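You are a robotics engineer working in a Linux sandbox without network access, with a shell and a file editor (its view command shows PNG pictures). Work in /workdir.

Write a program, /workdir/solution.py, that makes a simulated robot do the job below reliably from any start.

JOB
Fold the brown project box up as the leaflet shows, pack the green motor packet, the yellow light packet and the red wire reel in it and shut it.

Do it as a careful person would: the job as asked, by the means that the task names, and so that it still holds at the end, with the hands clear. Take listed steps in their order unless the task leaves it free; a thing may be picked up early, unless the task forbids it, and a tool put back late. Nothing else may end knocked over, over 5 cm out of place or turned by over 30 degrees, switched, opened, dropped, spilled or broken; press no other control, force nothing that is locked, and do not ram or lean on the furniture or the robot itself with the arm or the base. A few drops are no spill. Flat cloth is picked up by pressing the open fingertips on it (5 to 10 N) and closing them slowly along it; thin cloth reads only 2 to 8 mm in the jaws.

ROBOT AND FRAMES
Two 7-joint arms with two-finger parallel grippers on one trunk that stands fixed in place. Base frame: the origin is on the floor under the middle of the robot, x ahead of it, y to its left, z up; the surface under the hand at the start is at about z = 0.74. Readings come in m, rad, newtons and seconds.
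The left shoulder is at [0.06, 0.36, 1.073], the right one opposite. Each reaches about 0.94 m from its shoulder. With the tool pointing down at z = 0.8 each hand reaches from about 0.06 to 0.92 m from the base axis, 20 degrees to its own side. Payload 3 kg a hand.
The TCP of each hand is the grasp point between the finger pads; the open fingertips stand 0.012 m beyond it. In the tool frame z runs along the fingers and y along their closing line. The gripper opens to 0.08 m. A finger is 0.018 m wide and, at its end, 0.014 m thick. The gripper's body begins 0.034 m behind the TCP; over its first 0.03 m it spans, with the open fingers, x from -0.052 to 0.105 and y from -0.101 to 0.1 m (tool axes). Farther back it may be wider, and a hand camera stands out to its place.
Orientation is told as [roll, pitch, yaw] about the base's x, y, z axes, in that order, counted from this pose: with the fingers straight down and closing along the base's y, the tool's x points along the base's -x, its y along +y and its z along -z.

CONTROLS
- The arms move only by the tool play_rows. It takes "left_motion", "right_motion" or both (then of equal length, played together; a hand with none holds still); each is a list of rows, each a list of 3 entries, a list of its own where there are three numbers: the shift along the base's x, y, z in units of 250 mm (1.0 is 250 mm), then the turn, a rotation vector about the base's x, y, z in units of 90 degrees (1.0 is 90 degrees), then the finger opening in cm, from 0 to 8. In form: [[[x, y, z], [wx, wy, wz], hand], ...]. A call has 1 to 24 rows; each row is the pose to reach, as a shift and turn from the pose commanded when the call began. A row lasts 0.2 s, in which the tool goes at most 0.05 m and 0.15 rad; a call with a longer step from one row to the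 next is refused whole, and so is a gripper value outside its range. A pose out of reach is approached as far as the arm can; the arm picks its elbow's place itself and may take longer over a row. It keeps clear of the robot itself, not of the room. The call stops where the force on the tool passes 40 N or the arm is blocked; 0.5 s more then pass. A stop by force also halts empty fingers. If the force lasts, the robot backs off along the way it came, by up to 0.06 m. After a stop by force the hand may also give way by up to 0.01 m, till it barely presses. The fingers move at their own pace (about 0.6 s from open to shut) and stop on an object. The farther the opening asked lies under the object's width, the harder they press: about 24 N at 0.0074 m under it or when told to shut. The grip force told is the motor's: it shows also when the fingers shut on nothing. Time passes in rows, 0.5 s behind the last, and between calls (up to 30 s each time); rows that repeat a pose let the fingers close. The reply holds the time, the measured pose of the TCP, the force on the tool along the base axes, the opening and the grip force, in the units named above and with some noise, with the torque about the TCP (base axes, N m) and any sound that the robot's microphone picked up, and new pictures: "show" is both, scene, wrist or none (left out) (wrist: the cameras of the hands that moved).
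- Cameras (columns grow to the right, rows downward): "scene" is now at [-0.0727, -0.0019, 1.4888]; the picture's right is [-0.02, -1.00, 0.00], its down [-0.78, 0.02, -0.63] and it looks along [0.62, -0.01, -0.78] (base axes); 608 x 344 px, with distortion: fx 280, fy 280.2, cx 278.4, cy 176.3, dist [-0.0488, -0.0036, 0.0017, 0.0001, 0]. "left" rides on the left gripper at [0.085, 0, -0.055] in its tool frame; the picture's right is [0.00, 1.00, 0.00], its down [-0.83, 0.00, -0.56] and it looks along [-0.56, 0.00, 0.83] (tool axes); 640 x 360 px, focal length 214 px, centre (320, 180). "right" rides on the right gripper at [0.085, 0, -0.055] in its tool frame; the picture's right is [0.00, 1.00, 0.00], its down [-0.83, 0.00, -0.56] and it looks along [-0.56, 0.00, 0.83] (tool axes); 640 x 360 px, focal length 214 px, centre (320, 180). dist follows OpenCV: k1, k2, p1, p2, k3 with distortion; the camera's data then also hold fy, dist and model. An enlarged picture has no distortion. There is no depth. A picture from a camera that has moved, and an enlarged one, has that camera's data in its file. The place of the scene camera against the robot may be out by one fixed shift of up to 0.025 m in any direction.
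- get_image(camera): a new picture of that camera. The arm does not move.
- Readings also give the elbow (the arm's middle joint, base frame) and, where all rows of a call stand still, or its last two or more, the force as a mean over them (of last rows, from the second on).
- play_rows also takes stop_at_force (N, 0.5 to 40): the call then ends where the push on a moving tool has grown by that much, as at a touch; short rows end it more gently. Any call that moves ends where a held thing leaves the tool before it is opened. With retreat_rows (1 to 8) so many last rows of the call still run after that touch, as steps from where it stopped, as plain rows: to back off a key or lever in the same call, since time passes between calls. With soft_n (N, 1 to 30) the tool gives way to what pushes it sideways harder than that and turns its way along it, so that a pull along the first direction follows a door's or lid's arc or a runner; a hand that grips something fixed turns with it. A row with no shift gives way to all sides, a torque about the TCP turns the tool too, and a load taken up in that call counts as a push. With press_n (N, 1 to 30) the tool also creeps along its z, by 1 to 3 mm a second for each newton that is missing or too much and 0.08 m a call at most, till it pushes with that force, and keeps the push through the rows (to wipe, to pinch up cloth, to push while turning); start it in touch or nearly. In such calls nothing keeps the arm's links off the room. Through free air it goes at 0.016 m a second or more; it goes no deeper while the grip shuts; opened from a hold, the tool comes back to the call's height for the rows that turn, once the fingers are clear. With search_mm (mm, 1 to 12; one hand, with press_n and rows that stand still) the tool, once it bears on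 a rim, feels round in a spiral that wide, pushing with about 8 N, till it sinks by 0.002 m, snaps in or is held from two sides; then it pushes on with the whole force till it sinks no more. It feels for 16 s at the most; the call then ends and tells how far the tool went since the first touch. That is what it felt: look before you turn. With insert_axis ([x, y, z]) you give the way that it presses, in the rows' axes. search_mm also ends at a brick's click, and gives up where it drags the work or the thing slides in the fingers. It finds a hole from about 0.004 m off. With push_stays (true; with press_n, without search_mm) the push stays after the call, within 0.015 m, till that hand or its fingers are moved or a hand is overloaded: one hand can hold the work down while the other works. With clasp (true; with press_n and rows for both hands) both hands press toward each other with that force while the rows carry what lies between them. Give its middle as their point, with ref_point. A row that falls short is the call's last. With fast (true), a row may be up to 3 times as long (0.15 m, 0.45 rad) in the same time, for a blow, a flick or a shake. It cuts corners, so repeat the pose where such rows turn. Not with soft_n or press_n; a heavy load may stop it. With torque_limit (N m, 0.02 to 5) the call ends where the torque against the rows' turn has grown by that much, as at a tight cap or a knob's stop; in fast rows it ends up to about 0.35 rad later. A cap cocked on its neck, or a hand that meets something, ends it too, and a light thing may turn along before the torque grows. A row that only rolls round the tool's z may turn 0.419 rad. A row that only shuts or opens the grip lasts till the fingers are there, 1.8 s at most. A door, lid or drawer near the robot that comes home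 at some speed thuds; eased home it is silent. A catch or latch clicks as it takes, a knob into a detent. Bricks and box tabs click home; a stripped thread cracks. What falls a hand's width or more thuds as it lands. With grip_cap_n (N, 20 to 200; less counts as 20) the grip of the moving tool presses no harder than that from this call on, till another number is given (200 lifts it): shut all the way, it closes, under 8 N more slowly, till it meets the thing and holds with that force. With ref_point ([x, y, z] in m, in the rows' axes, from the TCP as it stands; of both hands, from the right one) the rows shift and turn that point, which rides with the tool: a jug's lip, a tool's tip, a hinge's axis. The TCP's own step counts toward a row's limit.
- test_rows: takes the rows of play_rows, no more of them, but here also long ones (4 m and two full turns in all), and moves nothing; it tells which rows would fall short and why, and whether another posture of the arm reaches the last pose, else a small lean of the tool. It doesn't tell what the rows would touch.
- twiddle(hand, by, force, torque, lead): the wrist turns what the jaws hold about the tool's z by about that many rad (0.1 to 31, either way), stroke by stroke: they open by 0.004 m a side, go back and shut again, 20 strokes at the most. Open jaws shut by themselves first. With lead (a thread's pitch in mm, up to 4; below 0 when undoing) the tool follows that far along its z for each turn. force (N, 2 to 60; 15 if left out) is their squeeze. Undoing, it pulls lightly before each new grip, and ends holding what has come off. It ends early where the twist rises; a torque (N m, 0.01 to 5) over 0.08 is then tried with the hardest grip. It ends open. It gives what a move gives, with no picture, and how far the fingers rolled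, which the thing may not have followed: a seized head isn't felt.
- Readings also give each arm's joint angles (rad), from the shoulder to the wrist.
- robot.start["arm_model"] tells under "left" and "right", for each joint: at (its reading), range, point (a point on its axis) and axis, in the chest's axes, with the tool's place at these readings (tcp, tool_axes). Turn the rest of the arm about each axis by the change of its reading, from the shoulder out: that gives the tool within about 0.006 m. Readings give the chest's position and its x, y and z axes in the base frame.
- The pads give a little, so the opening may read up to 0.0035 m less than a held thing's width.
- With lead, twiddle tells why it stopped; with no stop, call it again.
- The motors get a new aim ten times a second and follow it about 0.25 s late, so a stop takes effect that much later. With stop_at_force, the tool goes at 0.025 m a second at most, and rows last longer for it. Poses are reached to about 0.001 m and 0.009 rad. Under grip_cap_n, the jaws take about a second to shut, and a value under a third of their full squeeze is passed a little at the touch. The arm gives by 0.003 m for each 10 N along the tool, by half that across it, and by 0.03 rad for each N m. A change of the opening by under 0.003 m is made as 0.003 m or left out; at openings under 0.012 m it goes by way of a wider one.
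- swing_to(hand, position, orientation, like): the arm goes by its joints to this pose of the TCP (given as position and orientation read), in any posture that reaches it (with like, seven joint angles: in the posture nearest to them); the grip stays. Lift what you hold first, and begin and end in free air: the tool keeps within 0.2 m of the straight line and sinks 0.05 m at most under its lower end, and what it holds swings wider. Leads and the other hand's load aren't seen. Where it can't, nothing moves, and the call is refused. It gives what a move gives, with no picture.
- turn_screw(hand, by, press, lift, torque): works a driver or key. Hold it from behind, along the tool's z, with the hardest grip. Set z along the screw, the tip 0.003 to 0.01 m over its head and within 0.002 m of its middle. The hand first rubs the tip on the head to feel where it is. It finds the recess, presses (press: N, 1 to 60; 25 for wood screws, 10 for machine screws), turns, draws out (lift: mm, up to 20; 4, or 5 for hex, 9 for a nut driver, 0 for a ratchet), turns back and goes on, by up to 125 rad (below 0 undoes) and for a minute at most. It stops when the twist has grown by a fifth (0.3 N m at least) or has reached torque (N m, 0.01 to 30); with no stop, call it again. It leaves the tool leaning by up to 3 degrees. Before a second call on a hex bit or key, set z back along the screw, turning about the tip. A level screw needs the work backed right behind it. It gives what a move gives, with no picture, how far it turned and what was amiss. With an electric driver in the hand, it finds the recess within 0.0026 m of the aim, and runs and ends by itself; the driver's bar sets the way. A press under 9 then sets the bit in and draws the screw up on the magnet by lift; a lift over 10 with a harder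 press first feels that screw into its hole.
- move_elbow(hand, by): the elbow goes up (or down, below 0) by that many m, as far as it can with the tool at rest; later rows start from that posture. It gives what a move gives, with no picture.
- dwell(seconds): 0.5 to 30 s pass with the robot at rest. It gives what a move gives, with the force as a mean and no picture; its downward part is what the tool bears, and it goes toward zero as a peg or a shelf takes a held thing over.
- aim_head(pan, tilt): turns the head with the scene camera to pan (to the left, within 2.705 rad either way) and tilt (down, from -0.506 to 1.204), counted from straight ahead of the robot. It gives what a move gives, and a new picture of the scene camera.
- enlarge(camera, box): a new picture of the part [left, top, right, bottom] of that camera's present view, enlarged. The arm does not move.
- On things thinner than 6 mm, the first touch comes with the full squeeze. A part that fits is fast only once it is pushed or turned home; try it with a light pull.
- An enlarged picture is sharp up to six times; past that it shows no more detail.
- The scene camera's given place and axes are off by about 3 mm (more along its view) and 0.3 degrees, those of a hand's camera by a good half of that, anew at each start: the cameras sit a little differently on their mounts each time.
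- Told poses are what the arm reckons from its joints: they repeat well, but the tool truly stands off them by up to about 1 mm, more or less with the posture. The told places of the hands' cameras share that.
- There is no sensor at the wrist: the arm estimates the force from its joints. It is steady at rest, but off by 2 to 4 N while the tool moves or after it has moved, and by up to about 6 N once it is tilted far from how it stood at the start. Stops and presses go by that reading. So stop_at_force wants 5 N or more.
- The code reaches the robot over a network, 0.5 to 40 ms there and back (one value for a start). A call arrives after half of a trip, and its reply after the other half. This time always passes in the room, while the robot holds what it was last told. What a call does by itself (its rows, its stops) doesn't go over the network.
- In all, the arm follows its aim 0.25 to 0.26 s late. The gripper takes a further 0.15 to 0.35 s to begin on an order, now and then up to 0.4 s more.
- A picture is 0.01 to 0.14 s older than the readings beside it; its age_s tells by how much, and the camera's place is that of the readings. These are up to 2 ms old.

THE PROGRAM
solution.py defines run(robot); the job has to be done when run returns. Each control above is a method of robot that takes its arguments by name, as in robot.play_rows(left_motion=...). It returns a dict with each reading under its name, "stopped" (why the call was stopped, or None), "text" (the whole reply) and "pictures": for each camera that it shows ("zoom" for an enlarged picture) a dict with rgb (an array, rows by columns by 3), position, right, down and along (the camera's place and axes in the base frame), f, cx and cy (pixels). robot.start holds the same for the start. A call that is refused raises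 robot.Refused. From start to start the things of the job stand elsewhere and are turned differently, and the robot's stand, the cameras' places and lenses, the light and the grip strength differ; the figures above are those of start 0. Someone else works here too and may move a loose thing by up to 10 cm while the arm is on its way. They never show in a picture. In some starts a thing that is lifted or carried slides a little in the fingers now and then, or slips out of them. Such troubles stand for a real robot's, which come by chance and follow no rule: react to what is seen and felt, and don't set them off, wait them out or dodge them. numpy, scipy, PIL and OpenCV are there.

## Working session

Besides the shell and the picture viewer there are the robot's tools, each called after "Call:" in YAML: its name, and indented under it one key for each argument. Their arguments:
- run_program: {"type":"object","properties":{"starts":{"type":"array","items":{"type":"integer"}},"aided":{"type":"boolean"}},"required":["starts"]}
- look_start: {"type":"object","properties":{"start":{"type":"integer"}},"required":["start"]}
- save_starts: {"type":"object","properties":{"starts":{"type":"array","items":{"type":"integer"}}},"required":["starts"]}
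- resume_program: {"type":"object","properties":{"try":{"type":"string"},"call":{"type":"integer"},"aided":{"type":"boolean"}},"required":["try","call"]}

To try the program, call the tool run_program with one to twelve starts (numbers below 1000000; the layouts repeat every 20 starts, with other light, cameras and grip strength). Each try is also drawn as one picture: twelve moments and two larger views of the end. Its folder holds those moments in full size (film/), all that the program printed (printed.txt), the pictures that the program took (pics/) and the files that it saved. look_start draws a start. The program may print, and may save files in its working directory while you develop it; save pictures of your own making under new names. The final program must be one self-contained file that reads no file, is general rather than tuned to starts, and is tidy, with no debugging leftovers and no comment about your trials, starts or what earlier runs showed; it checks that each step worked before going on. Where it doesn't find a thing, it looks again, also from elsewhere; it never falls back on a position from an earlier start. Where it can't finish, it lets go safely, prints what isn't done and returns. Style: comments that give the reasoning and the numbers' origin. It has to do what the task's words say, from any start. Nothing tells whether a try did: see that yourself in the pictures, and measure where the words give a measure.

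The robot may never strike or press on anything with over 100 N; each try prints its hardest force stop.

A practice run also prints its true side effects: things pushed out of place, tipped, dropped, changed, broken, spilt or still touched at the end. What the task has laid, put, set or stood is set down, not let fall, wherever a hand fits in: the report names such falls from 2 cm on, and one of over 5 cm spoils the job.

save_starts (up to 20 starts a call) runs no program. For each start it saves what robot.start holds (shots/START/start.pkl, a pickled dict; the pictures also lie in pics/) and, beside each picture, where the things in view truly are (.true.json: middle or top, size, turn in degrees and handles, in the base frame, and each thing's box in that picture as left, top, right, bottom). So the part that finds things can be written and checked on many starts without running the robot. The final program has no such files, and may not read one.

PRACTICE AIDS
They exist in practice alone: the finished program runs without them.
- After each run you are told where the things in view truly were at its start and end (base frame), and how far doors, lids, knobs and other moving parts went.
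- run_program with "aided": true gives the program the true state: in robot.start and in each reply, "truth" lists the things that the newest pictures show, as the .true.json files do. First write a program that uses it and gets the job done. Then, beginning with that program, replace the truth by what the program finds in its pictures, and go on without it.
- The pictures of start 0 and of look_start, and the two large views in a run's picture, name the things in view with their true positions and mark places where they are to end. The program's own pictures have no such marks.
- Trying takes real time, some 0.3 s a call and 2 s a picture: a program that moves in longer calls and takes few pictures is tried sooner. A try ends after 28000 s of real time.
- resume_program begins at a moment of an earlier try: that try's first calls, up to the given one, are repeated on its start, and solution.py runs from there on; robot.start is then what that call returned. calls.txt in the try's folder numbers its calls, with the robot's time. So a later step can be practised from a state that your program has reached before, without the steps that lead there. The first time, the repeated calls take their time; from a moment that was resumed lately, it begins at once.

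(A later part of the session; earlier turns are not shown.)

```bash
cd /workdir && wc -l src/*
```

```text
   96 src/a_base.py
   50 src/b_view.py
  141 src/c_model.py
  212 src/d_find.py
  156 src/e_arms.py
  176 src/f_bench.py
  353 src/g_fold.py
  261 src/h_job.py
 1445 total
```

```bash
cd /workdir && cat src/g_fold*
```

```text
# ---------------------------------------------------------------- folding

END = {-1: 'near ', 1: 'far '}
CREEP = 11          # s; a crease that is kept bent goes on setting, with a time constant of 4 s
# A finger has to pass over the table and still meet the card's 3 mm edge, and its height is only
# known to 1 mm: so each try takes another.
CLEAR = (0.9, 1.4, 0.4, 1.1, 0.7)


def outer_face(angle, radius):
    """(distance beyond the crease, height) of a point on the outside of a panel at this angle."""
    return radius * unit(angle) + 1.5 * unit(angle - 90) + [0, 1.5]


class Folder(Bench):
    """The leaflet's steps. Each looks at what it has done and tells whether that will do; where
    a crease only falls a little short, each further try is content with a little less."""

    def press_edge(self, hand, pose, length, number):
        """Slides the finger along the table onto a panel's edge till it lags by 4.4 mm: with these
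        10 N the edge rises with it by friction. Returns how much farther out the edge was felt.

        pose(u, z) puts the lower edge of the finger's back u beyond the crease and z over the table."""
        low = CLEAR[number % len(CLEAR)]
        outward, felt = pose(1, 0).p - pose(0, 0).p, 0.0
        self.arms.move(hand, [pose(length + u, low + z) for u, z in (
            (8, 6), (8, 3), (8, 1.5), (7, 0.7), (5, 0.3), (2, 0), (0, 0), (-2, 0), (-4, 0), (-6, 0))])
        for _ in range(3):
            excess = self.arms.lag(hand) @ outward - 4.4
            if abs(excess) < 0.9:
                break
            # A quarter of any push goes into the hand that holds the box.
            before, felt = felt, max(-5, felt + np.clip(excess / 0.75, -5, 5))
            self.arms.move(hand, [pose(length - 6 + u, low) for u in ((before + felt) / 2, felt)])
        return felt

    def fold_side(self, end, number):
        name = END[end] + 'side'
        self.hold('left', 0, 112, 22)

        def pose(u, z):
            return self.box.pose(end * (89 + u), 28, z, 90, ly=-15, ref=(-end * BACK, -HALF))
        self.arms.travel(62, right=pose(50, 14))
        if self.angles.get(name, 0) < 12:
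            # A first lift by the edge leaves a gap under it. The finger keeps its pressure as the arm
            # is stiffer upward than sideways: it cuts the arc by up to 9.5 mm.
            felt = self.press_edge('right', pose, 42, number)
            self.arms.move('right', [pose(42 * cosd(a) - cut + felt, 0.4 + 40 * sind(a)) for a, cut in (
                (3, 6), (7, 6.5), (12, 7.5), (18, 8.5), (25, 9.5), (32, 9.5), (40, 8.5), (46, 7.5))]
                + [pose(44 + felt, 25), pose(48 + max(felt, 0), 12)])
            self.follow()
        # The finger goes into that gap and pushes the side over by its face, 10 mm below the edge.
        # The ears' roots meet the floor at 145 degrees. An aim of 164 presses on with 15 N, which
        # gains the 148 that leave the side upright, and bends the ears back a little. Drawn in for
        # the near side, the arm stands 2 mm lower, which is worth 4 degrees.
        self.arms.move('right', [pose(*row) for row in ((47, 4.5), (44, 2.5), (39, 2.5), (36, 3.5))]
                       + [pose(42 * cosd(a) - 4, 42 * sind(a) - 8.6) for a in (25, 37, 50, 62)] + [pose(7, 31.4)]
                       + [pose(*outer_face(a, 32)) for a in (95, 110, 125, 138, 148, 154, 160, 162 + 2 * end)])
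        self.arms.wait(CREEP)
        self.arms.move('right', [pose(*outer_face(a, 32)) for a in (120, 95)] + [pose(25, 34), pose(35, 60)])
        self.step_aside('right')
        self.angles.update({END[end] + 'front ear': -12, END[end] + 'back ear': -12})
        self.look(name)
        return self.angles[name] > 84 - 2 * number

    def fold_ear(self, end, wall, number):
        """wall: -1 for the front, 1 for the back."""
        name, hand = END[end] + ('front ear' if wall < 0 else 'back ear'), 'right' if wall < 0 else 'left'
        if wall < 0:
            self.hold('left', 0, 112, 22)
        else:
            self.hold_front()

        def push(a, o=20, off=0):
            """The outer finger on the outside of the ear, 40 mm from its crease. Pushed low, the
            ear doesn't take its side along."""
            clear = 1.5 + off + BACK / 2 * abs(cosd(a)) + HALF * abs(sind(a))
            x, y = [91, 53] + 40 * unit(a + 90) + clear * unit(a)
            return self.box.pose(end * (x - BACK / 2 - o / 2), wall * y, 7, ACROSS[hand], o)

        def inner(x, y, z, o):
            """The inner finger's pad at x."""
            return self.box.pose(end * (x + o / 2), wall * y, z, ACROSS[hand], o)
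        if wall < 0 and self.angles[END[end] + 'side'] > 90:
            # A side that leans inward would run the ear's tip into a slot of the floor: it is eased back.
            self.arms.travel(62, **{hand: inner(74, 20, 30, 50)})
            self.arms.move(hand, [inner(x, 20, 30, 50) for x in (80, 84, 87, 90, 90, 90, 80, 74)])
            self.angles[END[end] + 'side'] = 88
        self.arms.travel(62, **{hand: push(0, 50, 30)})
        self.arms.move(hand, [push(0, 50, 12), push(0, 50), push(15, 44), push(30, 36), push(45, 28)]
                       + [push(a) for a in (60, 78, 96, 114, 128, 100)])
        # Then the fingers slide on astride the side and pinch the ear toward it, to 155 degrees.
        self.arms.move(hand, [inner(*row) for row in (
            (30, 75, 12, 20), (35, 102, 20, 40), (58, 104, 24, 56), (58, 85, 24, 56), (58, 65, 24, 56),
            (56, 45, 24, 56), (60, 26, 24, 50), (66, 25, 24, 36), (70, 25, 24, 20), (70, 25, 24, 20))])
        self.arms.wait(6)
        # They leave along the ear's own arc, so as not to drag the side out of true.
        self.arms.move(hand, [inner(*row) for row in ((60, 28, 24, 30), (50, 45, 24, 41), (48, 70, 24, 46), (48, 70, 60, 46))])
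        self.step_aside(hand)
        self.angles[name] = 90
        self.look(name)
        return self.angles[name] > 78 - 4 * number

    def raise_front_wall(self, number):
        """The front wall, its top and the inner wall rise as one flap, 88 mm long."""
        self.hold('left', 0, 30, 17)

        def pose(u, z, roll=0):
            """The hand rolls back as the flap rises, or its body would meet it."""
            return self.box.pose(0, -56.6 - u, z, 0, ly=-roll, ref=(0, BACK))
        self.arms.travel(62, right=pose(96.4, 14))
        if self.angles.get('front wall', 0) < 8:
            felt = self.press_edge('right', pose, 88.4, number)
            self.arms.move('right', [pose((83.4 + felt + min(a, 15) / 8) * cosd(a), 0.4 + 84.4 * sind(a), max(0, a - 15) / 2)
                                     for a in (2, 4, 7, 11, 15, 20, 26, 32, 39)])
            self.arms.wait(4)
            self.arms.move('right', [pose(84, 45, 10), pose(96, 35, 6), pose(96, 8)])
            self.follow()
        # The ears don't stop this wall, and past upright it would wedge the sides apart.
        self.arms.move('right', [pose(94, 4), pose(92.5, 2.4), pose(85.5, 1.9), pose(82.5, 2.4)] + [
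            pose(*radius * unit(a), min(a / 1.5, 12 + a / 4)) for a, radius in (
                (5, 81), (12, 80), (20, 79), (30, 77), (42, 74), (54, 71), (66, 68), (78, 66), (90, 64))])
        self.arms.wait(6)
        self.arms.move('right', [pose(45, 60, 28), pose(80, 55, 20)])
        self.step_aside('right')
        self.angles.update({'wall top': 10, 'inner wall': 0})
        self.look('front wall')
        return self.angles['front wall'] > 35

    def roll_front_wall(self, number):
        """Rolls the inner wall over the ears and presses its two tabs into the floor's slots."""
        self.hold('left', 0, 82, 28)

        def leading(y, z, back=BACK):
            return self.box.pose(0, y, z, 0, 40, ly=-22, ref=(0, 20 + back))

        def curled(wall, curl):
            """On the inner wall, 29 mm out, where the wall top takes 0.56 of the curl."""
            u, z = 43 * unit(wall) + 6.9 * unit(wall + 0.56 * curl) + outer_face(wall + curl, 29)
            return leading(-56.6 - u, z)

        def astride(o, z, roll=0, out=0):
            """The outer pad on the upright front wall, or so far `out` from there."""
            return self.box.pose(0, -58.6 - out, z - o * sind(roll), 0, o, ly=-roll, ref=(0, -o / 2))

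        def above(z, o=0):
            return self.box.pose(0, -53, z, 0, o)
        if self.angles['wall top'] + self.angles['inner wall'] < 60:
            self.arms.travel(70, right=moved(curled(30, 10), y=-15))
            self.arms.move('right', [curled(*row) for row in (
                (30, 10), (45, 12), (60, 14), (72, 16), (82, 20), (88, 30), (90, 45), (90, 58))])
            # The leading finger's tip takes the inner wall down into the box...
            self.arms.move('right', [leading(y, z, 0) for y, z in ((-27, 59), (-24, 54), (-23, 49), (-23, 44), (-24, 39), (-26, 34))])
        else:
            # What is rolled already is taken between the fingers, and the trailing one sets it upright.
            out = 10 + 36 * cosd(self.angles['front wall'])
            self.arms.travel(75, right=astride(40, 75, 22, out))
            self.arms.move('right', [astride(40, z, 22, y) for z, y in finer([(60, out), (46, out), (41, 2), (34, 4)], 3)])
        self.angles.update({'front wall': 90, 'wall top': 70, 'inner wall': 90})
        # ...where the other hand has to make room for this one to come upright.
        self.release(back=100)
        # The tabs are longer than the wall is high: the pinch drags the inner wall up as it closes.
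        self.arms.move('right', [astride(*row) for row in (
            (40, 29, 16), (40, 23, 9), (37, 17, 3), (36, 10), (32, 7), (26, 7), (26, 7), (21, 9), (21, 9), (16, 11),
            (16, 11), (12, 13), (12, 13), (8, 14), (8, 14), (0, 14), (0, 14), (0, 14))], pinching=True)
        self.arms.move('right', [astride(0, z) for z in (12, 10, 8, 6, 4.5, 3, 2, 1, 0, 0, 0, 3, 5)], pinching=True)
        # Eased by 5 mm, the tabs find their slots; let go at once, they may spring past them.
        q = self.arms.aim['right']
        self.arms.move('right', [q._replace(o=14)] * 6, pinching=True)
        self.arms.move('right', [above(7, 70)] * 3 + [above(30, 70), above(66, 70), above(66)], pinching=True)
        # The shut fingers then press on the wall top, 8 mm too deep, for 24 N.
        self.arms.move('right', [above(z) for z in (66, 66, 60, 54, 51, 49, 47, 45, 43, 41, 39, 38, 38, 38)])
        self.arms.move('right', [above(z) for z in (42, 48, 62)])
        if self.arms.clicks < 2:
            raise Upset('the tabs have not clicked home')
        self.angles.update({'front wall': 90, 'wall top': 88, 'inner wall': 91})
        self.angles.update({end + name: 90 for end in END.values() for name in ('side', 'front ear')})
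        self.locked = {name for name in self.angles if 'back' not in name}
        return True

    def raise_back_wall(self, number):
        """The back wall, the lid and its flap rise as one, 180 mm long."""
        self.hold_front()

        def pose(u, z, roll=0):
            return self.box.pose(0, 56.6 + u, z, 0, ly=roll, ref=(0, -BACK))

        def under(wall, lid, press=0):
            """The flap's edge lies 12 mm up the finger's back, which is pressed into it by `press`."""
            slope = wall + lid
            roll = np.clip(0.6 * (slope - 6), 0, 33)
            return pose(*43 * unit(wall) + outer_face(slope, 137.7 + felt - press) - 12 * unit(max(slope, 90 - roll)), roll)
        wall, lid, felt = self.angles.get('back wall', 0), self.angles.get('lid', 0), 0
        if wall + lid < 6:
            self.arms.travel(62, left=pose(188.7, 14))
            felt = self.press_edge('left', pose, 180.7, number)
            self.arms.move('left', [pose((175.2 + felt) * cosd(a), 0.4 + 176 * sind(a), max(0, a - 12) / 2)
                                    for a in (1, 2, 4, 7, 11, 15, 20, 26, 32)])
            self.arms.wait(4)
            self.arms.move('left', [pose(165, 80, 10), pose(182, 60, 6), pose(192, 30), pose(192, 10)])
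            self.follow()
            wall, lid = 0, 6
        else:
            self.arms.travel(190, left=under(wall, lid, -25))
        # The card doesn't slide on the finger, so the finger's path decides which crease bends. Left
        # to itself, the lid's crease would take half as much as the wall's.
        self.arms.move('left', [under(wall, lid, press) for press in (-8, -2, 1, 3)]
                       + [under(wall + t * (85 - wall), lid + 6 + 30 * t, 3 - 3 * t) for t in np.linspace(0, 1, 14)])
        self.arms.wait(6)
        self.arms.move('left', [under(85 - 45 * t, lid + 36 - 30 * t) for t in (0.25, 0.5, 0.75, 1, 1.2)])
        self.step_aside('left')
        self.angles.update({'back wall': 47, 'lid': 20})
        self.look('lid', 'back wall')
        return self.angles['back wall'] > 36 - 2 * number

    def riding(self, name, angles, point, turn, o, tilt=0):
        """The pose of a hand that lies along the flat lid with its fingertips' middle at `point`, closes
        across it and points at its crease, and is then folded up with that panel."""
        R, t = folded({**self.angles, **angles})[name]
        return Pose(self.box.place(R @ point + t),
                    self.box.R @ R @ about('x', -90) @ about('y', tilt) @ about('z', turn) @ DOWN, o)

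    def fold_wing(self, end, number):
        """The wings don't guide themselves into the box, so they have to stay past upright."""
        name = END[end] + 'wing'
        self.hold_front()
        wall, lid, wing = (self.angles.get(crease, 0) for crease in ('back wall', 'lid', name))

        def gripping(a, o, back=0):
            point = [end * (106 + back * sind(22)), 162 + back * cosd(22), 1.5]
            return self.riding(name, {name: a}, point, 90 * end - 90, o, 22 * end)

        def pinch(u, z, drawn=1, back=0):
            """The front pad's corner u beyond the crease and z over the lid's back, the rear pad's behind
            the lid, which is `drawn` forward. The hand leans out by 33 degrees, so that it clears the flap."""
            across = np.clip(min(u + 28, 2 * u + 42), 0, 42)
            roll, o = np.degrees(np.arctan2(across / cosd(33), z)), np.hypot(across / cosd(33), z)
            x, y = [84.7 + u - across / 2, 179] + HALF * cosd(roll) * unit(-33) + back * unit(57)
            q, full = (self.riding('lid', {'back wall': wall + 16 * share, 'lid': lid + 9 * share},
                                   [end * x, y, z / 2 - HALF * sind(roll)], end * roll - 180, o, 33 * end) for share in (drawn, 1))
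            return q._replace(R=full.R)
        if end < 0:
            # Here the hand points along the forearm, where the wrist may flip, unless the elbow is low.
            self.step_aside('left')
            self.arms.call('move_elbow', hand='left', by=1.22 - self.arms.readings['left_elbow'][2])
        beside = self.box.pose(end * 140, 200, 125, -90, 50)
        self.arms.travel(70, left=beside)
        if wing < 40:
            # The lid gives way to a push, but not to a twist.
            self.arms.move('left', [gripping(wing, 50, back) for back in (45, 20, 0)] + [gripping(wing, 0)])
            self.arms.move('left', [gripping(a, 0) for a in np.linspace(wing, 102, 15)], pinching=True)
            self.arms.wait(4)
            self.arms.move('left', [gripping(a, 0) for a in (88, 74, 60)], pinching=True)
            self.arms.move('left', [gripping(60, 26)] * 3 + [gripping(60, 26, back) for back in (15, 45)], pinching=True)
        # The flap is in the way of more, so a pinch has to do the rest. A push on the wing's face would draw the
        # lid off the rear finger: till past upright the pad pushes the wing's edge, 36 mm out. As that doesn't
        # slide on it, the pad follows its arc; else it would drag the box along.
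        self.arms.move('left', [pinch(30, 35, -0.5, back) for back in (45, 20, 0)] + [pinch(30, 35, drawn) for drawn in (0, 0.5, 1)])
        path = [(18, 35.3), (10.5, 38.7), (4, 40.2), (-3, 40.3), (-9, 38.8), (-13.5, 35.7), (-16.5, 31), (-18, 25), (-19.5, 18),
                (-21 - number, 12.2)]
        self.arms.move('left', [pinch(*row) for row in finer(path, 2) + path[-1:] * 3], pinching=True)
        self.arms.wait(CREEP)
        self.arms.move('left', [pinch(*row) for row in (
            (-18, 18), (-13, 28), (-5, 37), (8, 40), (20, 37), (20, 37, 0), (20, 37, -0.5), (20, 37, -0.5, 45))] + [beside], pinching=True)
        self.step_aside('left')
        self.angles[name] = 94
        self.look('lid', 'back wall', name)
        return self.angles[name] > 88 - number

    def fold_flap(self, number):
        """The flap springs halfway back: against the front wall, that spring will keep the lid shut."""
        self.hold_front()
        wall, flap = self.angles['back wall'], self.angles.get('flap', 0)
        # The lid is drawn back to 40 degrees meanwhile, so that the hand needn't lean so far.
        back = max(wall + self.angles['lid'] - 40, 0)

        def gripping(share, o, rest, out=0):
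            """The flap is bent by that share of the way from its angle at `rest` to 94 degrees."""
            return self.riding('flap', {'back wall': wall - share * back, 'flap': rest + share * (94 - rest)},
                               [0, 213 + out, 1.5], 0, o)
        self.arms.travel(190, left=gripping(0, 50, flap, 45))
        self.arms.move('left', [gripping(0, 50, flap, 20), gripping(0, 50, flap), gripping(0, 0, flap)])
        self.arms.move('left', [gripping(share, 0, flap) for share in np.linspace(0, 1, 15)], pinching=True)
        self.arms.wait(CREEP)
        self.arms.move('left', [gripping(share, 0, 55) for share in np.linspace(1, 0, 7)], pinching=True)
        self.arms.move('left', [gripping(0, 30, 55, out) for out in (0, 0, 0, 15, 45)], pinching=True)
        self.step_aside('left', high=190)
        self.angles['flap'] = 55
        self.look('lid', 'back wall', 'flap')
        return self.angles['flap'] > 40

    def tuck_in(self):
        """The left hand brings the lid down while the right one tucks the flap in."""
        def span(radius, a, roll=37):
            """The leading finger on the lid. The other one, 62 mm behind, is beside the back wall."""
            back = BACK * np.clip((180 - a - roll) / 4, 0, 1)
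            return self.box.pose(-22, *on_lid(radius, a), 0, 62, ly=roll, ref=(0, -31 - back))

        def clamp(a, roll=37):
            """As span, with the trailing finger on the back wall, which the lid's spring would push out."""
            return span((0.5 - 62 * cosd(roll) - 1.5 * sind(a)) / cosd(a), a, roll)

        def coming(y, z):
            return self.box.pose(-22, y, z, 0, 62, ly=35, ref=(0, -31 - BACK))

        def tuck(y, z):
            return self.box.pose(36, y, z, 90, 80, ly=-25, ref=(0, HALF))
        self.step_aside('left')
        self.hold_front(-55, -45)
        self.arms.travel(100, left=coming(215, 100))
        self.arms.move('left', [coming(*row) for row in finer([(170, 100), (130, 108), (100, 122), (75, 128)], 3)]
                       + [span(*row) for row in ((82, 100), (76, 110), (70, 118), (68, 122), (66, 126), (64.5, 130),
                                                 (63, 134), (62.5, 138), (62, 141))] + [clamp(144), clamp(147)])
        self.arms.wait(5)
        self.angles.update({'back wall': 91, 'lid': 55})
        self.release(back=45)
        self.arms.move('right', [tuck(-100, 100)])
        self.look()
        # The fingertips bend the flap in till its edge is past the front wall, and go down with it.
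        self.arms.move('right', [tuck(-70, 101), tuck(-59, 101)])
        path = finer([(148, -57, 90), (148, -53, 86), (149, -48, 80), (150, -43, 76), (152, -39.5, 72),
                      (157, -39, 63), (162, -39.5, 56), (166, -41, 55), (169, -44, 55)], 3)
        self.arms.play({'left': [clamp(a + 1) for a, _, _ in path], 'right': [tuck(y, z) for _, y, z in path]})
        self.arms.move('right', [tuck(-52, 56), tuck(-64, 58), tuck(-144, 75)])
        self.arms.move('left', [clamp(172, 35), clamp(174, 32), clamp(175, 30)])
        self.arms.wait(6)
        q = self.arms.aim['left']
        self.arms.move('left', [moved(q, y=y, z=z) for y, z in ((2, 1), (5, 4), (8, 12), (20, 45))])
        self.step_aside(*SIDE)
        self.angles.update({'back wall': 87, 'lid': 87, 'flap': 90})
        self.look('lid')

    def shut(self, number):
        if self.angles['lid'] < 76:
            self.tuck_in()
        if self.angles['lid'] < 76:
            raise Upset('the lid has sprung open')
        # Nothing stops the lid at the rim, so the fingers press on its edge and the wall top at once.
        q = self.box.pose(0, -47, 0, 90, 80)
        self.arms.travel(75, right=moved(q, z=70))
        self.arms.move('right', [moved(q, z=z) for z in (62, 56, 52, 49, 47, 45, 43, 42)])
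        self.arms.wait(CREEP)
        self.arms.move('right', [moved(q, z=z) for z in (44, 47, 52, 70)])
        self.step_aside('right')
        self.look('lid')
        return self.angles['lid'] > 86 - number


def on_lid(radius, a):
    """(Y, Z) on the outside of the lid when the back wall is upright; a is 180 when it is shut."""
    return [56, 43] + outer_face(a, radius)
```

```bash
cd /workdir && cat src/a_base.py src/b_view.py src/c_model.py src/e_arms.py
```

```text
"""Folds the project box, packs the two packets and the reel in it and shuts it.

Lengths are in mm and angles in degrees. The box frame has its origin on the table under the
middle of the box's floor, X along the front wall, Y toward the lid and Z up. The blank is first
turned so that its lid lies to the robot's left: then one hand can hold it down while the other
folds. Card springs back to about 0.6 of the angle that it was held at, so every flap that has
to stand by itself is bent well past its place and held there for a while.
"""
import re
from collections import namedtuple
from contextlib import suppress
from functools import partial

import cv2
import numpy as np
from scipy import ndimage
from scipy.spatial.transform import Rotation

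TABLE = 740.0       # the table's height as given; the fingers feel for it where a mm matters


class Upset(Exception):
    """A move was stopped, or something is not where it was taken to be: look again and retry."""


class GiveUp(Exception):
    """The job cannot be carried on."""


# ---------------------------------------------------------------- geometry

def sind(a):
    return np.sin(np.radians(a))


def cosd(a):
    return np.cos(np.radians(a))


def unit(a):
    return np.array([cosd(a), sind(a)])


def wrap(a, middle=0.0):
    return (a - middle + 180) % 360 - 180 + middle


def finer(path, parts):
    """The path with each leg cut into so many parts."""
    return [row for a, b in zip(path, path[1:]) for row in np.linspace(a, b, parts, endpoint=False)] + [path[-1]]


def matrix(rotvec):
    return Rotation.from_rotvec(rotvec).as_matrix()


def rotvec(R):
    return Rotation.from_matrix(R).as_rotvec()


def about(axis, a):
    return matrix(np.radians(a) * np.eye(3)['xyz'.index(axis)])


DOWN = np.diag([-1.0, 1.0, -1.0])   # the tool's axes at orientation zero
Pose = namedtuple('Pose', 'p R o')  # point between the fingertips, tool axes, opening


def moved(q, x=0.0, y=0.0, z=0.0):
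    return q._replace(p=q.p + [x, y, z])


class Frame:
    """An upright frame on the table."""

    def __init__(self, x, y, yaw):
        self.c = np.array([x, y, TABLE])
        self.yaw = wrap(yaw)
        self.R = about('z', yaw)

    def point(self, x, y, z=0.0):
        return self.c + self.R @ [x, y, z]

    def place(self, points):
        return self.c + points @ self.R.T

    def local(self, points):
        return (points - self.c) @ self.R

    def pose(self, x, y, z, heading, o=0.0, lx=0.0, ly=0.0, ref=(0.0, 0.0)):
        """A hand pointing down, turned to `heading`, its wrist leaning by lx toward X and by ly
        toward Y. The fingertip point that lies `ref` (along X, Y) off their middle is at x, y, z."""
        lean = self.R @ about('x', -ly) @ about('y', lx)
        return Pose(self.point(x, y, z) - lean @ [*ref, 0.0], lean @ about('z', heading) @ DOWN, o)


# ---------------------------------------------------------------- pictures

class View:
    """A picture with its camera. `fix` corrects the camera's mount: a shift and a turn (rad) in
    its own axes."""

    def __init__(self, picture, fix):
        self.picture, self.fix = picture, fix
        self.rgb = picture['rgb'].astype(np.float32)
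        self.axes = np.array([picture['right'], picture['down'], picture['along']])
        self.place = 1000 * np.array(picture['position'])
        # Ratios of the channels don't change with shade, and a colour cast only shifts their logs.
        red, green, blue = np.log(cv2.GaussianBlur(self.rgb, (0, 0), 0.8) + 4).transpose(2, 0, 1)
        self.hue = np.dstack([red - green, green - blue])
        self.brown = red - blue
        self.light = np.log(self.rgb.mean(2) + 4)

    def project(self, points, fix=None):
        fix = self.fix if fix is None else fix
        d = ((points - self.place) @ self.axes.T - fix[:3]) @ matrix(fix[3:])
        xy = d[..., :2] / np.maximum(d[..., 2:], 1.0)
        k1, k2, p1, p2, _ = self.picture.get('dist', np.zeros(5))
        x, y = np.moveaxis(np.clip(xy, -2, 2), -1, 0)
        r2 = x * x + y * y
        xy = xy * (1 + k1 * r2 + k2 * r2 * r2)[..., None] + np.stack(
            [2 * p1 * x * y + p2 * (r2 + 2 * x * x), p1 * (r2 + 2 * y * y) + 2 * p2 * x * y], -1)
        return self.picture['f'] * xy + [self.picture['cx'] - 0.5, self.picture['cy'] - 0.5]

    def on_plane(self, uv, z):
        """The point at height z that shows at this pixel."""
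        eye = self.place + self.fix[:3] @ self.axes
        to_base = matrix(self.fix[3:]).T @ self.axes
        aim = np.zeros(2)
        for _ in range(5):
            aim += (uv - self.project(eye + 500 * np.r_[aim, 1] @ to_base)) / self.picture['f']
        ray = np.r_[aim, 1] @ to_base
        return eye + ray * (z - eye[2]) / min(ray[2], -1e-3)

    def scale(self, point):
        """Pixels per mm at that point."""
        return self.picture['f'] / max((point - self.place) @ self.axes[2], 30.0)

    @staticmethod
    def sample(image, uv):
        """The image at these pixels, nan outside it."""
        if image.ndim == 3:
            return np.stack([View.sample(layer, uv) for layer in image.transpose(2, 0, 1)], -1)
        return ndimage.map_coordinates(image, [uv[..., 1], uv[..., 0]], order=1, cval=np.nan)


# ---------------------------------------------------------------- the blank

def whole(*half):
    """An outline from its right half."""
    return np.array([*half, *[(-x, y) for x, y in half[::-1]]], float)


def panels():
    """name: (parent, a point of the crease, the crease's direction, convex outline) of the flat
    blank, measured in rectified close-ups. The card is 3 thick and bends about its middle."""
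    found = {'floor': (None, (0, 0), (1, 0), whole((89, -56.6), (89, 56.6))),
             'front wall': ('floor', (0, -56.6), (-1, 0), whole((90.3, -99.6), (90.3, -56.6))),
             'wall top': ('front wall', (0, -99.6), (-1, 0), whole((86.5, -106.5), (86.5, -99.6))),
             'inner wall': ('wall top', (0, -106.5), (-1, 0), whole((83.7, -145.5), (86.5, -106.5))),
             'back wall': ('floor', (0, 56.6), (1, 0), whole((89, 56.6), (89, 99.6))),
             'lid': ('back wall', (0, 99.6), (1, 0), whole((84.7, 99.6), (84.7, 202.7))),
             'flap': ('lid', (0, 202.7), (1, 0), whole((79, 202.7), (67, 237.3)))}
    for s, end in ((-1, 'near '), (1, 'far ')):
        for name, parent, point, axis, outline in (
                ('side', 'floor', (89, 0), (0, -s), ((89, -53), (131.5, -53), (131.5, 53), (89, 53))),
                ('front ear', end + 'side', (0, -53), (-1, 0),
                 ((93, -53), (93, -107.6), (121, -107.6), (130, -87), (130, -53))),
                ('back ear', end + 'side', (0, 53), (1, 0),
                 ((93, 53), (130, 53), (130, 86), (120.5, 103.5), (93, 103.5))),
                ('tab', 'inner wall', (0, -145.5), (-1, 0), ((32, -145.5), (34, -148.7), (66, -148.7), (68, -145.5))),
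                ('wing', 'lid', (84.7, 0), (0, -s),
                 ((84.7, 105), (98, 111.5), (110, 128), (120, 146.5), (120, 183), (84.7, 196)))):
            found[end + name] = (parent, (s * point[0], point[1]), axis, np.array(outline, float) * [s, 1])
    return found


PANELS = panels()


def folded(angles):
    """name: (R, t) that takes a panel from the flat blank to its place at these crease angles."""
    placed = {None: (np.eye(3), np.zeros(3))}
    for name, (parent, point, axis, _) in PANELS.items():
        R, t = placed[parent]
        turn = matrix(np.radians(angles.get(name, 0.0)) * np.array([*axis, 0.0]))
        point = np.array([*point, 1.5])
        placed[name] = (R @ turn, R @ (point - turn @ point) + t)
    return placed


def slab(outline, height):
    return np.array([[x, y, z] for z in (0.0, height) for x, y in outline])


def silhouette(view, solids):
    cover = np.zeros(view.light.shape, np.uint8)
    for corners in solids:
        uv = np.clip(view.project(corners), -5000, 5000)
        cv2.fillConvexPoly(cover, cv2.convexHull(np.round(16 * uv).astype(np.int32)), 1, shift=4)
    return cover


def rim(view, solids):
    """Points along the joint silhouette of convex solids, given by their corners.

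    Each is (solid, corner, next corner, share of the way between them) and comes with its
    outward normal in the picture."""
    points, normals, pixels = [], [], []
    for k, corners in enumerate(solids):
        uv = np.clip(view.project(corners), -5000, 5000)
        hull = cv2.convexHull(uv.astype(np.float32), returnPoints=False).ravel()
        for i, j in zip(hull, np.roll(hull, -1)):
            along = uv[j] - uv[i]
            count = int(np.linalg.norm(along) / 5)
            for share in (np.arange(count) + 0.5) / max(count, 1):
                points.append((k, i, j, share))
                normals.append(np.array([along[1], -along[0]]) / np.linalg.norm(along))
                pixels.append(uv[i] + share * along)
    points, normals, pixels = np.reshape(points, (-1, 4)), np.reshape(normals, (-1, 2)), np.reshape(pixels, (-1, 2))
    cover = silhouette(view, solids).astype(np.float32)
    free = np.all([view.sample(cover, pixels + d * normals) < 0.1 for d in (2.5, 5, 8)], 0)
    return points[free], normals[free]


def on_rim(points, solids):
    first = np.cumsum([0] + [len(s) for s in solids])[points[:, 0].astype(int)]
    corners, share = np.vstack(solids), points[:, 3:]
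    return corners[first + points[:, 1].astype(int)] * (1 - share) + corners[first + points[:, 2].astype(int)] * share


def edge_offsets(image, uv, normals, reach, contrast):
    """How far along each normal `image` falls most steeply; nan where it falls by less than
    `contrast`, as where a hand is in the way."""
    steps = np.arange(-reach - 3, reach + 3.01, 0.5)
    across = normals[:, ::-1] * [1, -1]
    profile = np.mean([View.sample(image, (uv + t * across)[:, None] + steps[:, None] * normals[:, None])
                       for t in (-2, 0, 2)], 0)
    seen = ~np.isnan(profile).any(1)
    profile = np.nan_to_num(profile)
    slope = -ndimage.gaussian_filter1d(profile, 2, axis=1, order=1, mode='nearest')
    rows, at = np.arange(len(uv)), slope[:, 6:-6].argmax(1) + 6
    before, peak, after = (slope[rows, at + d] for d in (-1, 0, 1))
    fine = np.clip((after - before) / (2 * np.maximum(2 * peak - before - after, 1e-9)), -1, 1)
    seen &= (profile[rows, at - 6] - profile[rows, at + 6] > contrast) & (peak >= np.maximum(before, after))
    return np.where(seen, steps[at] + 0.5 * fine, np.nan)


def align(views, shape, start, spread, reaches, contrast=0.17):
    """Moves a model onto the edges in pictures (robust Gauss-Newton).

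    views: (view, image that is high on the thing, its camera's fix as a function of the unknowns).
    shape: the model's solids as a function of the unknowns, which are held to `start` by `spread`.
    reaches: how far edges are sought in each round, in mm.
    Returns the unknowns and, for each view, the share of the rim that has an edge within 1.5 mm."""
    start, spread = np.array(start, float), np.array(spread, float)
    x = start.copy()
    for reach in reaches:
        nudged = [x + 0.01 * d for d in np.diag(spread)]
        solids, others = shape(x), [shape(y) for y in nudged]
        rows, misses = [], []
        for view, image, fix in views:
            view.fix = fix(x)
            points, normals = rim(view, solids)
            if not len(points):
                return x, np.zeros(len(views))
            places = on_rim(points, solids)
            uv, scale = view.project(places), view.scale(places.mean(0))
            misses.append(edge_offsets(image, uv, normals, max(2.5, round(reach * scale)), contrast) / scale)
            rows.append(np.transpose([((view.project(on_rim(points, s), fix(y)) - uv) * normals).sum(1)
                                      for s, y in zip(others, nudged)]) / (0.01 * scale))
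        # Neighbouring points share their errors: a picture is worth some 60 measurements to 1 mm.
        worth = np.concatenate([~np.isnan(miss) * min(1, 60 / len(miss)) for miss in misses])
        J, miss, step = np.vstack(rows), np.nan_to_num(np.concatenate(misses)), np.zeros(len(x))
        for soft in (reach, reach / 2, reach / 4, reach / 4):
            weight = worth / (1 + ((miss - J @ step) / max(soft, 0.8)) ** 2) ** 2
            step = np.linalg.solve(J.T @ (weight[:, None] * J) + np.eye(len(x)),
                                   J.T @ (weight * miss) - (x - start) / spread)
        x = x + step * spread
    return x, np.array([np.mean(abs(miss - J @ step) < 1.5) for miss, J in zip(misses, rows)])


def box_solids(frame, angles):
    placed = folded(angles)
    return [frame.place(slab(panel[3], 3.0) @ placed[name][0].T + placed[name][1]) for name, panel in PANELS.items()]


# ---------------------------------------------------------------- the arms

TIP = 12.0          # the fingertips stand this far beyond the TCP
HALF = 8.7          # half a finger's width
BACK = 13.7         # from a finger's pad to its back
SIDE = {'left': 1, 'right': -1}
OTHER = {'left': 'right', 'right': 'left'}
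ACROSS = {'left': -90, 'right': 90}     # closing along X, the camera away from the other hand
SHOULDER = np.array([60, 360])          # the left one's x and y
# From the arm model: a hand's joints at its own side of the table, with the elbow 160 mm out.
ELBOW_OUT = np.radians([-89, 30, 87, 149, -50, 41, -51])


def heading(hand, R):
    """A tool's turn about the vertical, within that wrist's range, and its lean."""
    axis = np.cross([0, 0, -1], R[:, 2])
    lean = matrix(axis * np.arctan2(np.linalg.norm(axis), -R[2, 2]) / max(np.linalg.norm(axis), 1e-9))
    x = -(lean.T @ R)[:, 0]
    return wrap(np.degrees(np.arctan2(x[1], x[0])), -80 * SIDE[hand]), lean


def tcp(q):
    return q.p - TIP * q.R[:, 2]


class Arms:
    """Plays lists of poses. `aim` is what each hand was last told: where it presses on
    something, it lags behind that by 1 mm for each 2 to 3 N."""

    def __init__(self, robot):
        self.robot, self.readings = robot, dict(robot.start)
        self.aim = {hand: self.pose(hand) for hand in SIDE}
        self.clicks, self.cramped = 0, set()

    def call(self, control, **arguments):
        try:
            reply = getattr(self.robot, control)(**arguments)
        except self.robot.Refused as refusal:
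            raise Upset(f'{control} was refused: {refusal}')
        self.readings.update(reply)
        self.clicks += sum(line.count('click') for line in reply['text'].split('\n') if line.startswith('heard'))
        return reply

    def wait(self, seconds):
        self.call('dwell', seconds=seconds)

    def pose(self, hand):
        R = Rotation.from_euler('xyz', self.readings[hand + '_orientation']).as_matrix() @ DOWN
        return Pose(1000 * np.array(self.readings[hand + '_position']) + TIP * R[:, 2], R,
                    1000 * self.readings[hand + '_opening'])

    def lag(self, hand):
        return self.pose(hand).p - self.aim[hand].p

    def sync(self, hand):
        self.aim[hand] = self.pose(hand)._replace(o=self.aim[hand].o)

    def rows(self, ways):
        """The hands' ways, cut into equally many rows of at most 40 mm and 0.13 rad."""
        rows = {hand: [self.aim[hand]] for hand in ways}
        for k in range(max(map(len, ways.values()))):
            legs = {hand: (rows[hand][-1], way[min(k, len(way) - 1)]) for hand, way in ways.items()}
            count = 1 + int(max(max(np.linalg.norm(b.p - a.p) / 40.01, np.linalg.norm(rotvec(b.R @ a.R.T)) / 0.13)
                                for a, b in legs.values()))
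            for hand, (a, b) in legs.items():
                rows[hand] += [Pose(a.p + t * (b.p - a.p), matrix(t * rotvec(b.R @ a.R.T)) @ a.R, b.o)
                               for t in np.arange(1, count + 1) / count]
        return {hand: poses[1:] for hand, poses in rows.items()}

    def play(self, ways, pinching=False, **options):
        """Takes each hand through its poses; tells whether a touch that was asked for ended that.

        Card that slides between `pinching` fingers is reported as lost, which is no harm."""
        rows = self.rows(ways)
        while all(rows.values()):
            motions = {hand + '_motion': [[list((tcp(q) - tcp(self.aim[hand])) / 250),
                                           list(rotvec(q.R @ self.aim[hand].R.T) / (np.pi / 2)),
                                           float(np.clip(q.o / 10, 0, 8))] for q in poses[:24]]
                       for hand, poses in rows.items()}
            stop = self.call('play_rows', **motions, **options)['stopped']
            row = re.search(r'row (\d+)', stop or '')
            done = max(int(row[1]), 1) if row else 24
            for hand, poses in rows.items():
                self.aim[hand], rows[hand] = poses[:done][-1], poses[done:]
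                if stop:
                    self.sync(hand)
                elif np.linalg.norm(self.lag(hand)) > 14:
                    self.cramped.add(hand)
                    raise Upset(f'the {hand} hand fell short of its aim')
            for hand in set(SIDE) - set(rows) if stop else ():
                # A stop also takes the push off the hand that holds the box: it is to be renewed.
                rows[hand] = [self.aim[hand]]
                self.sync(hand)
            if stop and 'left the tool' in stop:
                if not pinching:
                    raise Upset('the hand lost what it held')
                rows = self.rows({hand: poses or [self.aim[hand]] for hand, poses in rows.items()})
            elif stop and 'stop_at_force' in options:
                return True
            elif stop:
                raise Upset(stop)
        return False

    def move(self, hand, poses, **options):
        return self.play({hand: poses}, **options)

    def elbow_out(self, hand):
        """How far the elbow stands out to its own side of the line from the shoulder to the hand."""
        shoulder = SHOULDER * [1, SIDE[hand]]
        (x, y), (u, v) = self.pose(hand).p[:2] - shoulder, 1000 * np.array(self.readings[hand + '_elbow'][:2]) - shoulder
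        return SIDE[hand] * (x * v - y * u) / np.hypot(x, y)

    def swing(self, hand, q, share):
        """To q by the joints, that share of the way into the posture with the elbow out."""
        joints = np.array(self.readings[hand + '_joint angles'])
        self.call('swing_to', hand=hand, position=list(tcp(q) / 1000),
                  orientation=list(Rotation.from_matrix(q.R @ DOWN).as_euler('xyz')),
                  like=list(joints + share * (ELBOW_OUT - joints)))
        self.aim[hand] = q._replace(o=self.aim[hand].o)

    def spread(self, hand):
        """Swings the elbow out. At this reach the upper arm stands upright, so it can get there from
        any posture, and short swings keep the hand within some 20 mm of its place."""
        q = Frame(600, 400 * SIDE[hand], 0).pose(0, 0, 240, ACROSS[hand], 80)
        self.travel(100, **{hand: q})
        for share in (1 / 4, 1 / 3, 1 / 2, 1):
            self.swing(hand, q, share)

    def untangle(self, hand):
        """Rows don't get a flipped wrist back. A swing does, from high enough to clear the open lid."""
        self.sync(hand)
        with suppress(Upset):
            self.move(hand, [moved(self.aim[hand], z=max(0, TABLE + 280 - self.aim[hand].p[2]))])
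        self.swing(hand, Frame(450, 400 * SIDE[hand], 0).pose(0, 0, 280, ACROSS[hand]), 1)
        self.cramped.discard(hand)

    def way(self, hand, goal, high):
        """Up to `high` over the table, across, and down to the goal; the wrist turns within its range."""
        start = self.aim[hand]
        (turn, lean), (end_turn, end_lean) = heading(hand, start.R), heading(hand, goal.R)
        a, b = (np.maximum(q.p, [-np.inf, -np.inf, TABLE + high]) for q in (start, goal))
        return [start._replace(p=a)] + [
            Pose(a + t * (b - a), matrix(t * rotvec(end_lean @ lean.T)) @ lean
                 @ about('z', turn + t * (end_turn - turn)) @ DOWN, goal.o) for t in (1 / 3, 2 / 3, 1)] + [goal]

    def travel(self, high, **goals):
        self.play({hand: self.way(hand, goal, high) for hand, goal in goals.items()})
        # In free air a hand can only lag where a stop has changed its aim.
        for hand in goals:
            if np.linalg.norm(self.lag(hand)) > 3:
                self.move(hand, [self.aim[hand]] * 2)
            if np.linalg.norm(self.lag(hand)) > 3:
                self.sync(hand)
                self.move(hand, [goals[hand]])
```

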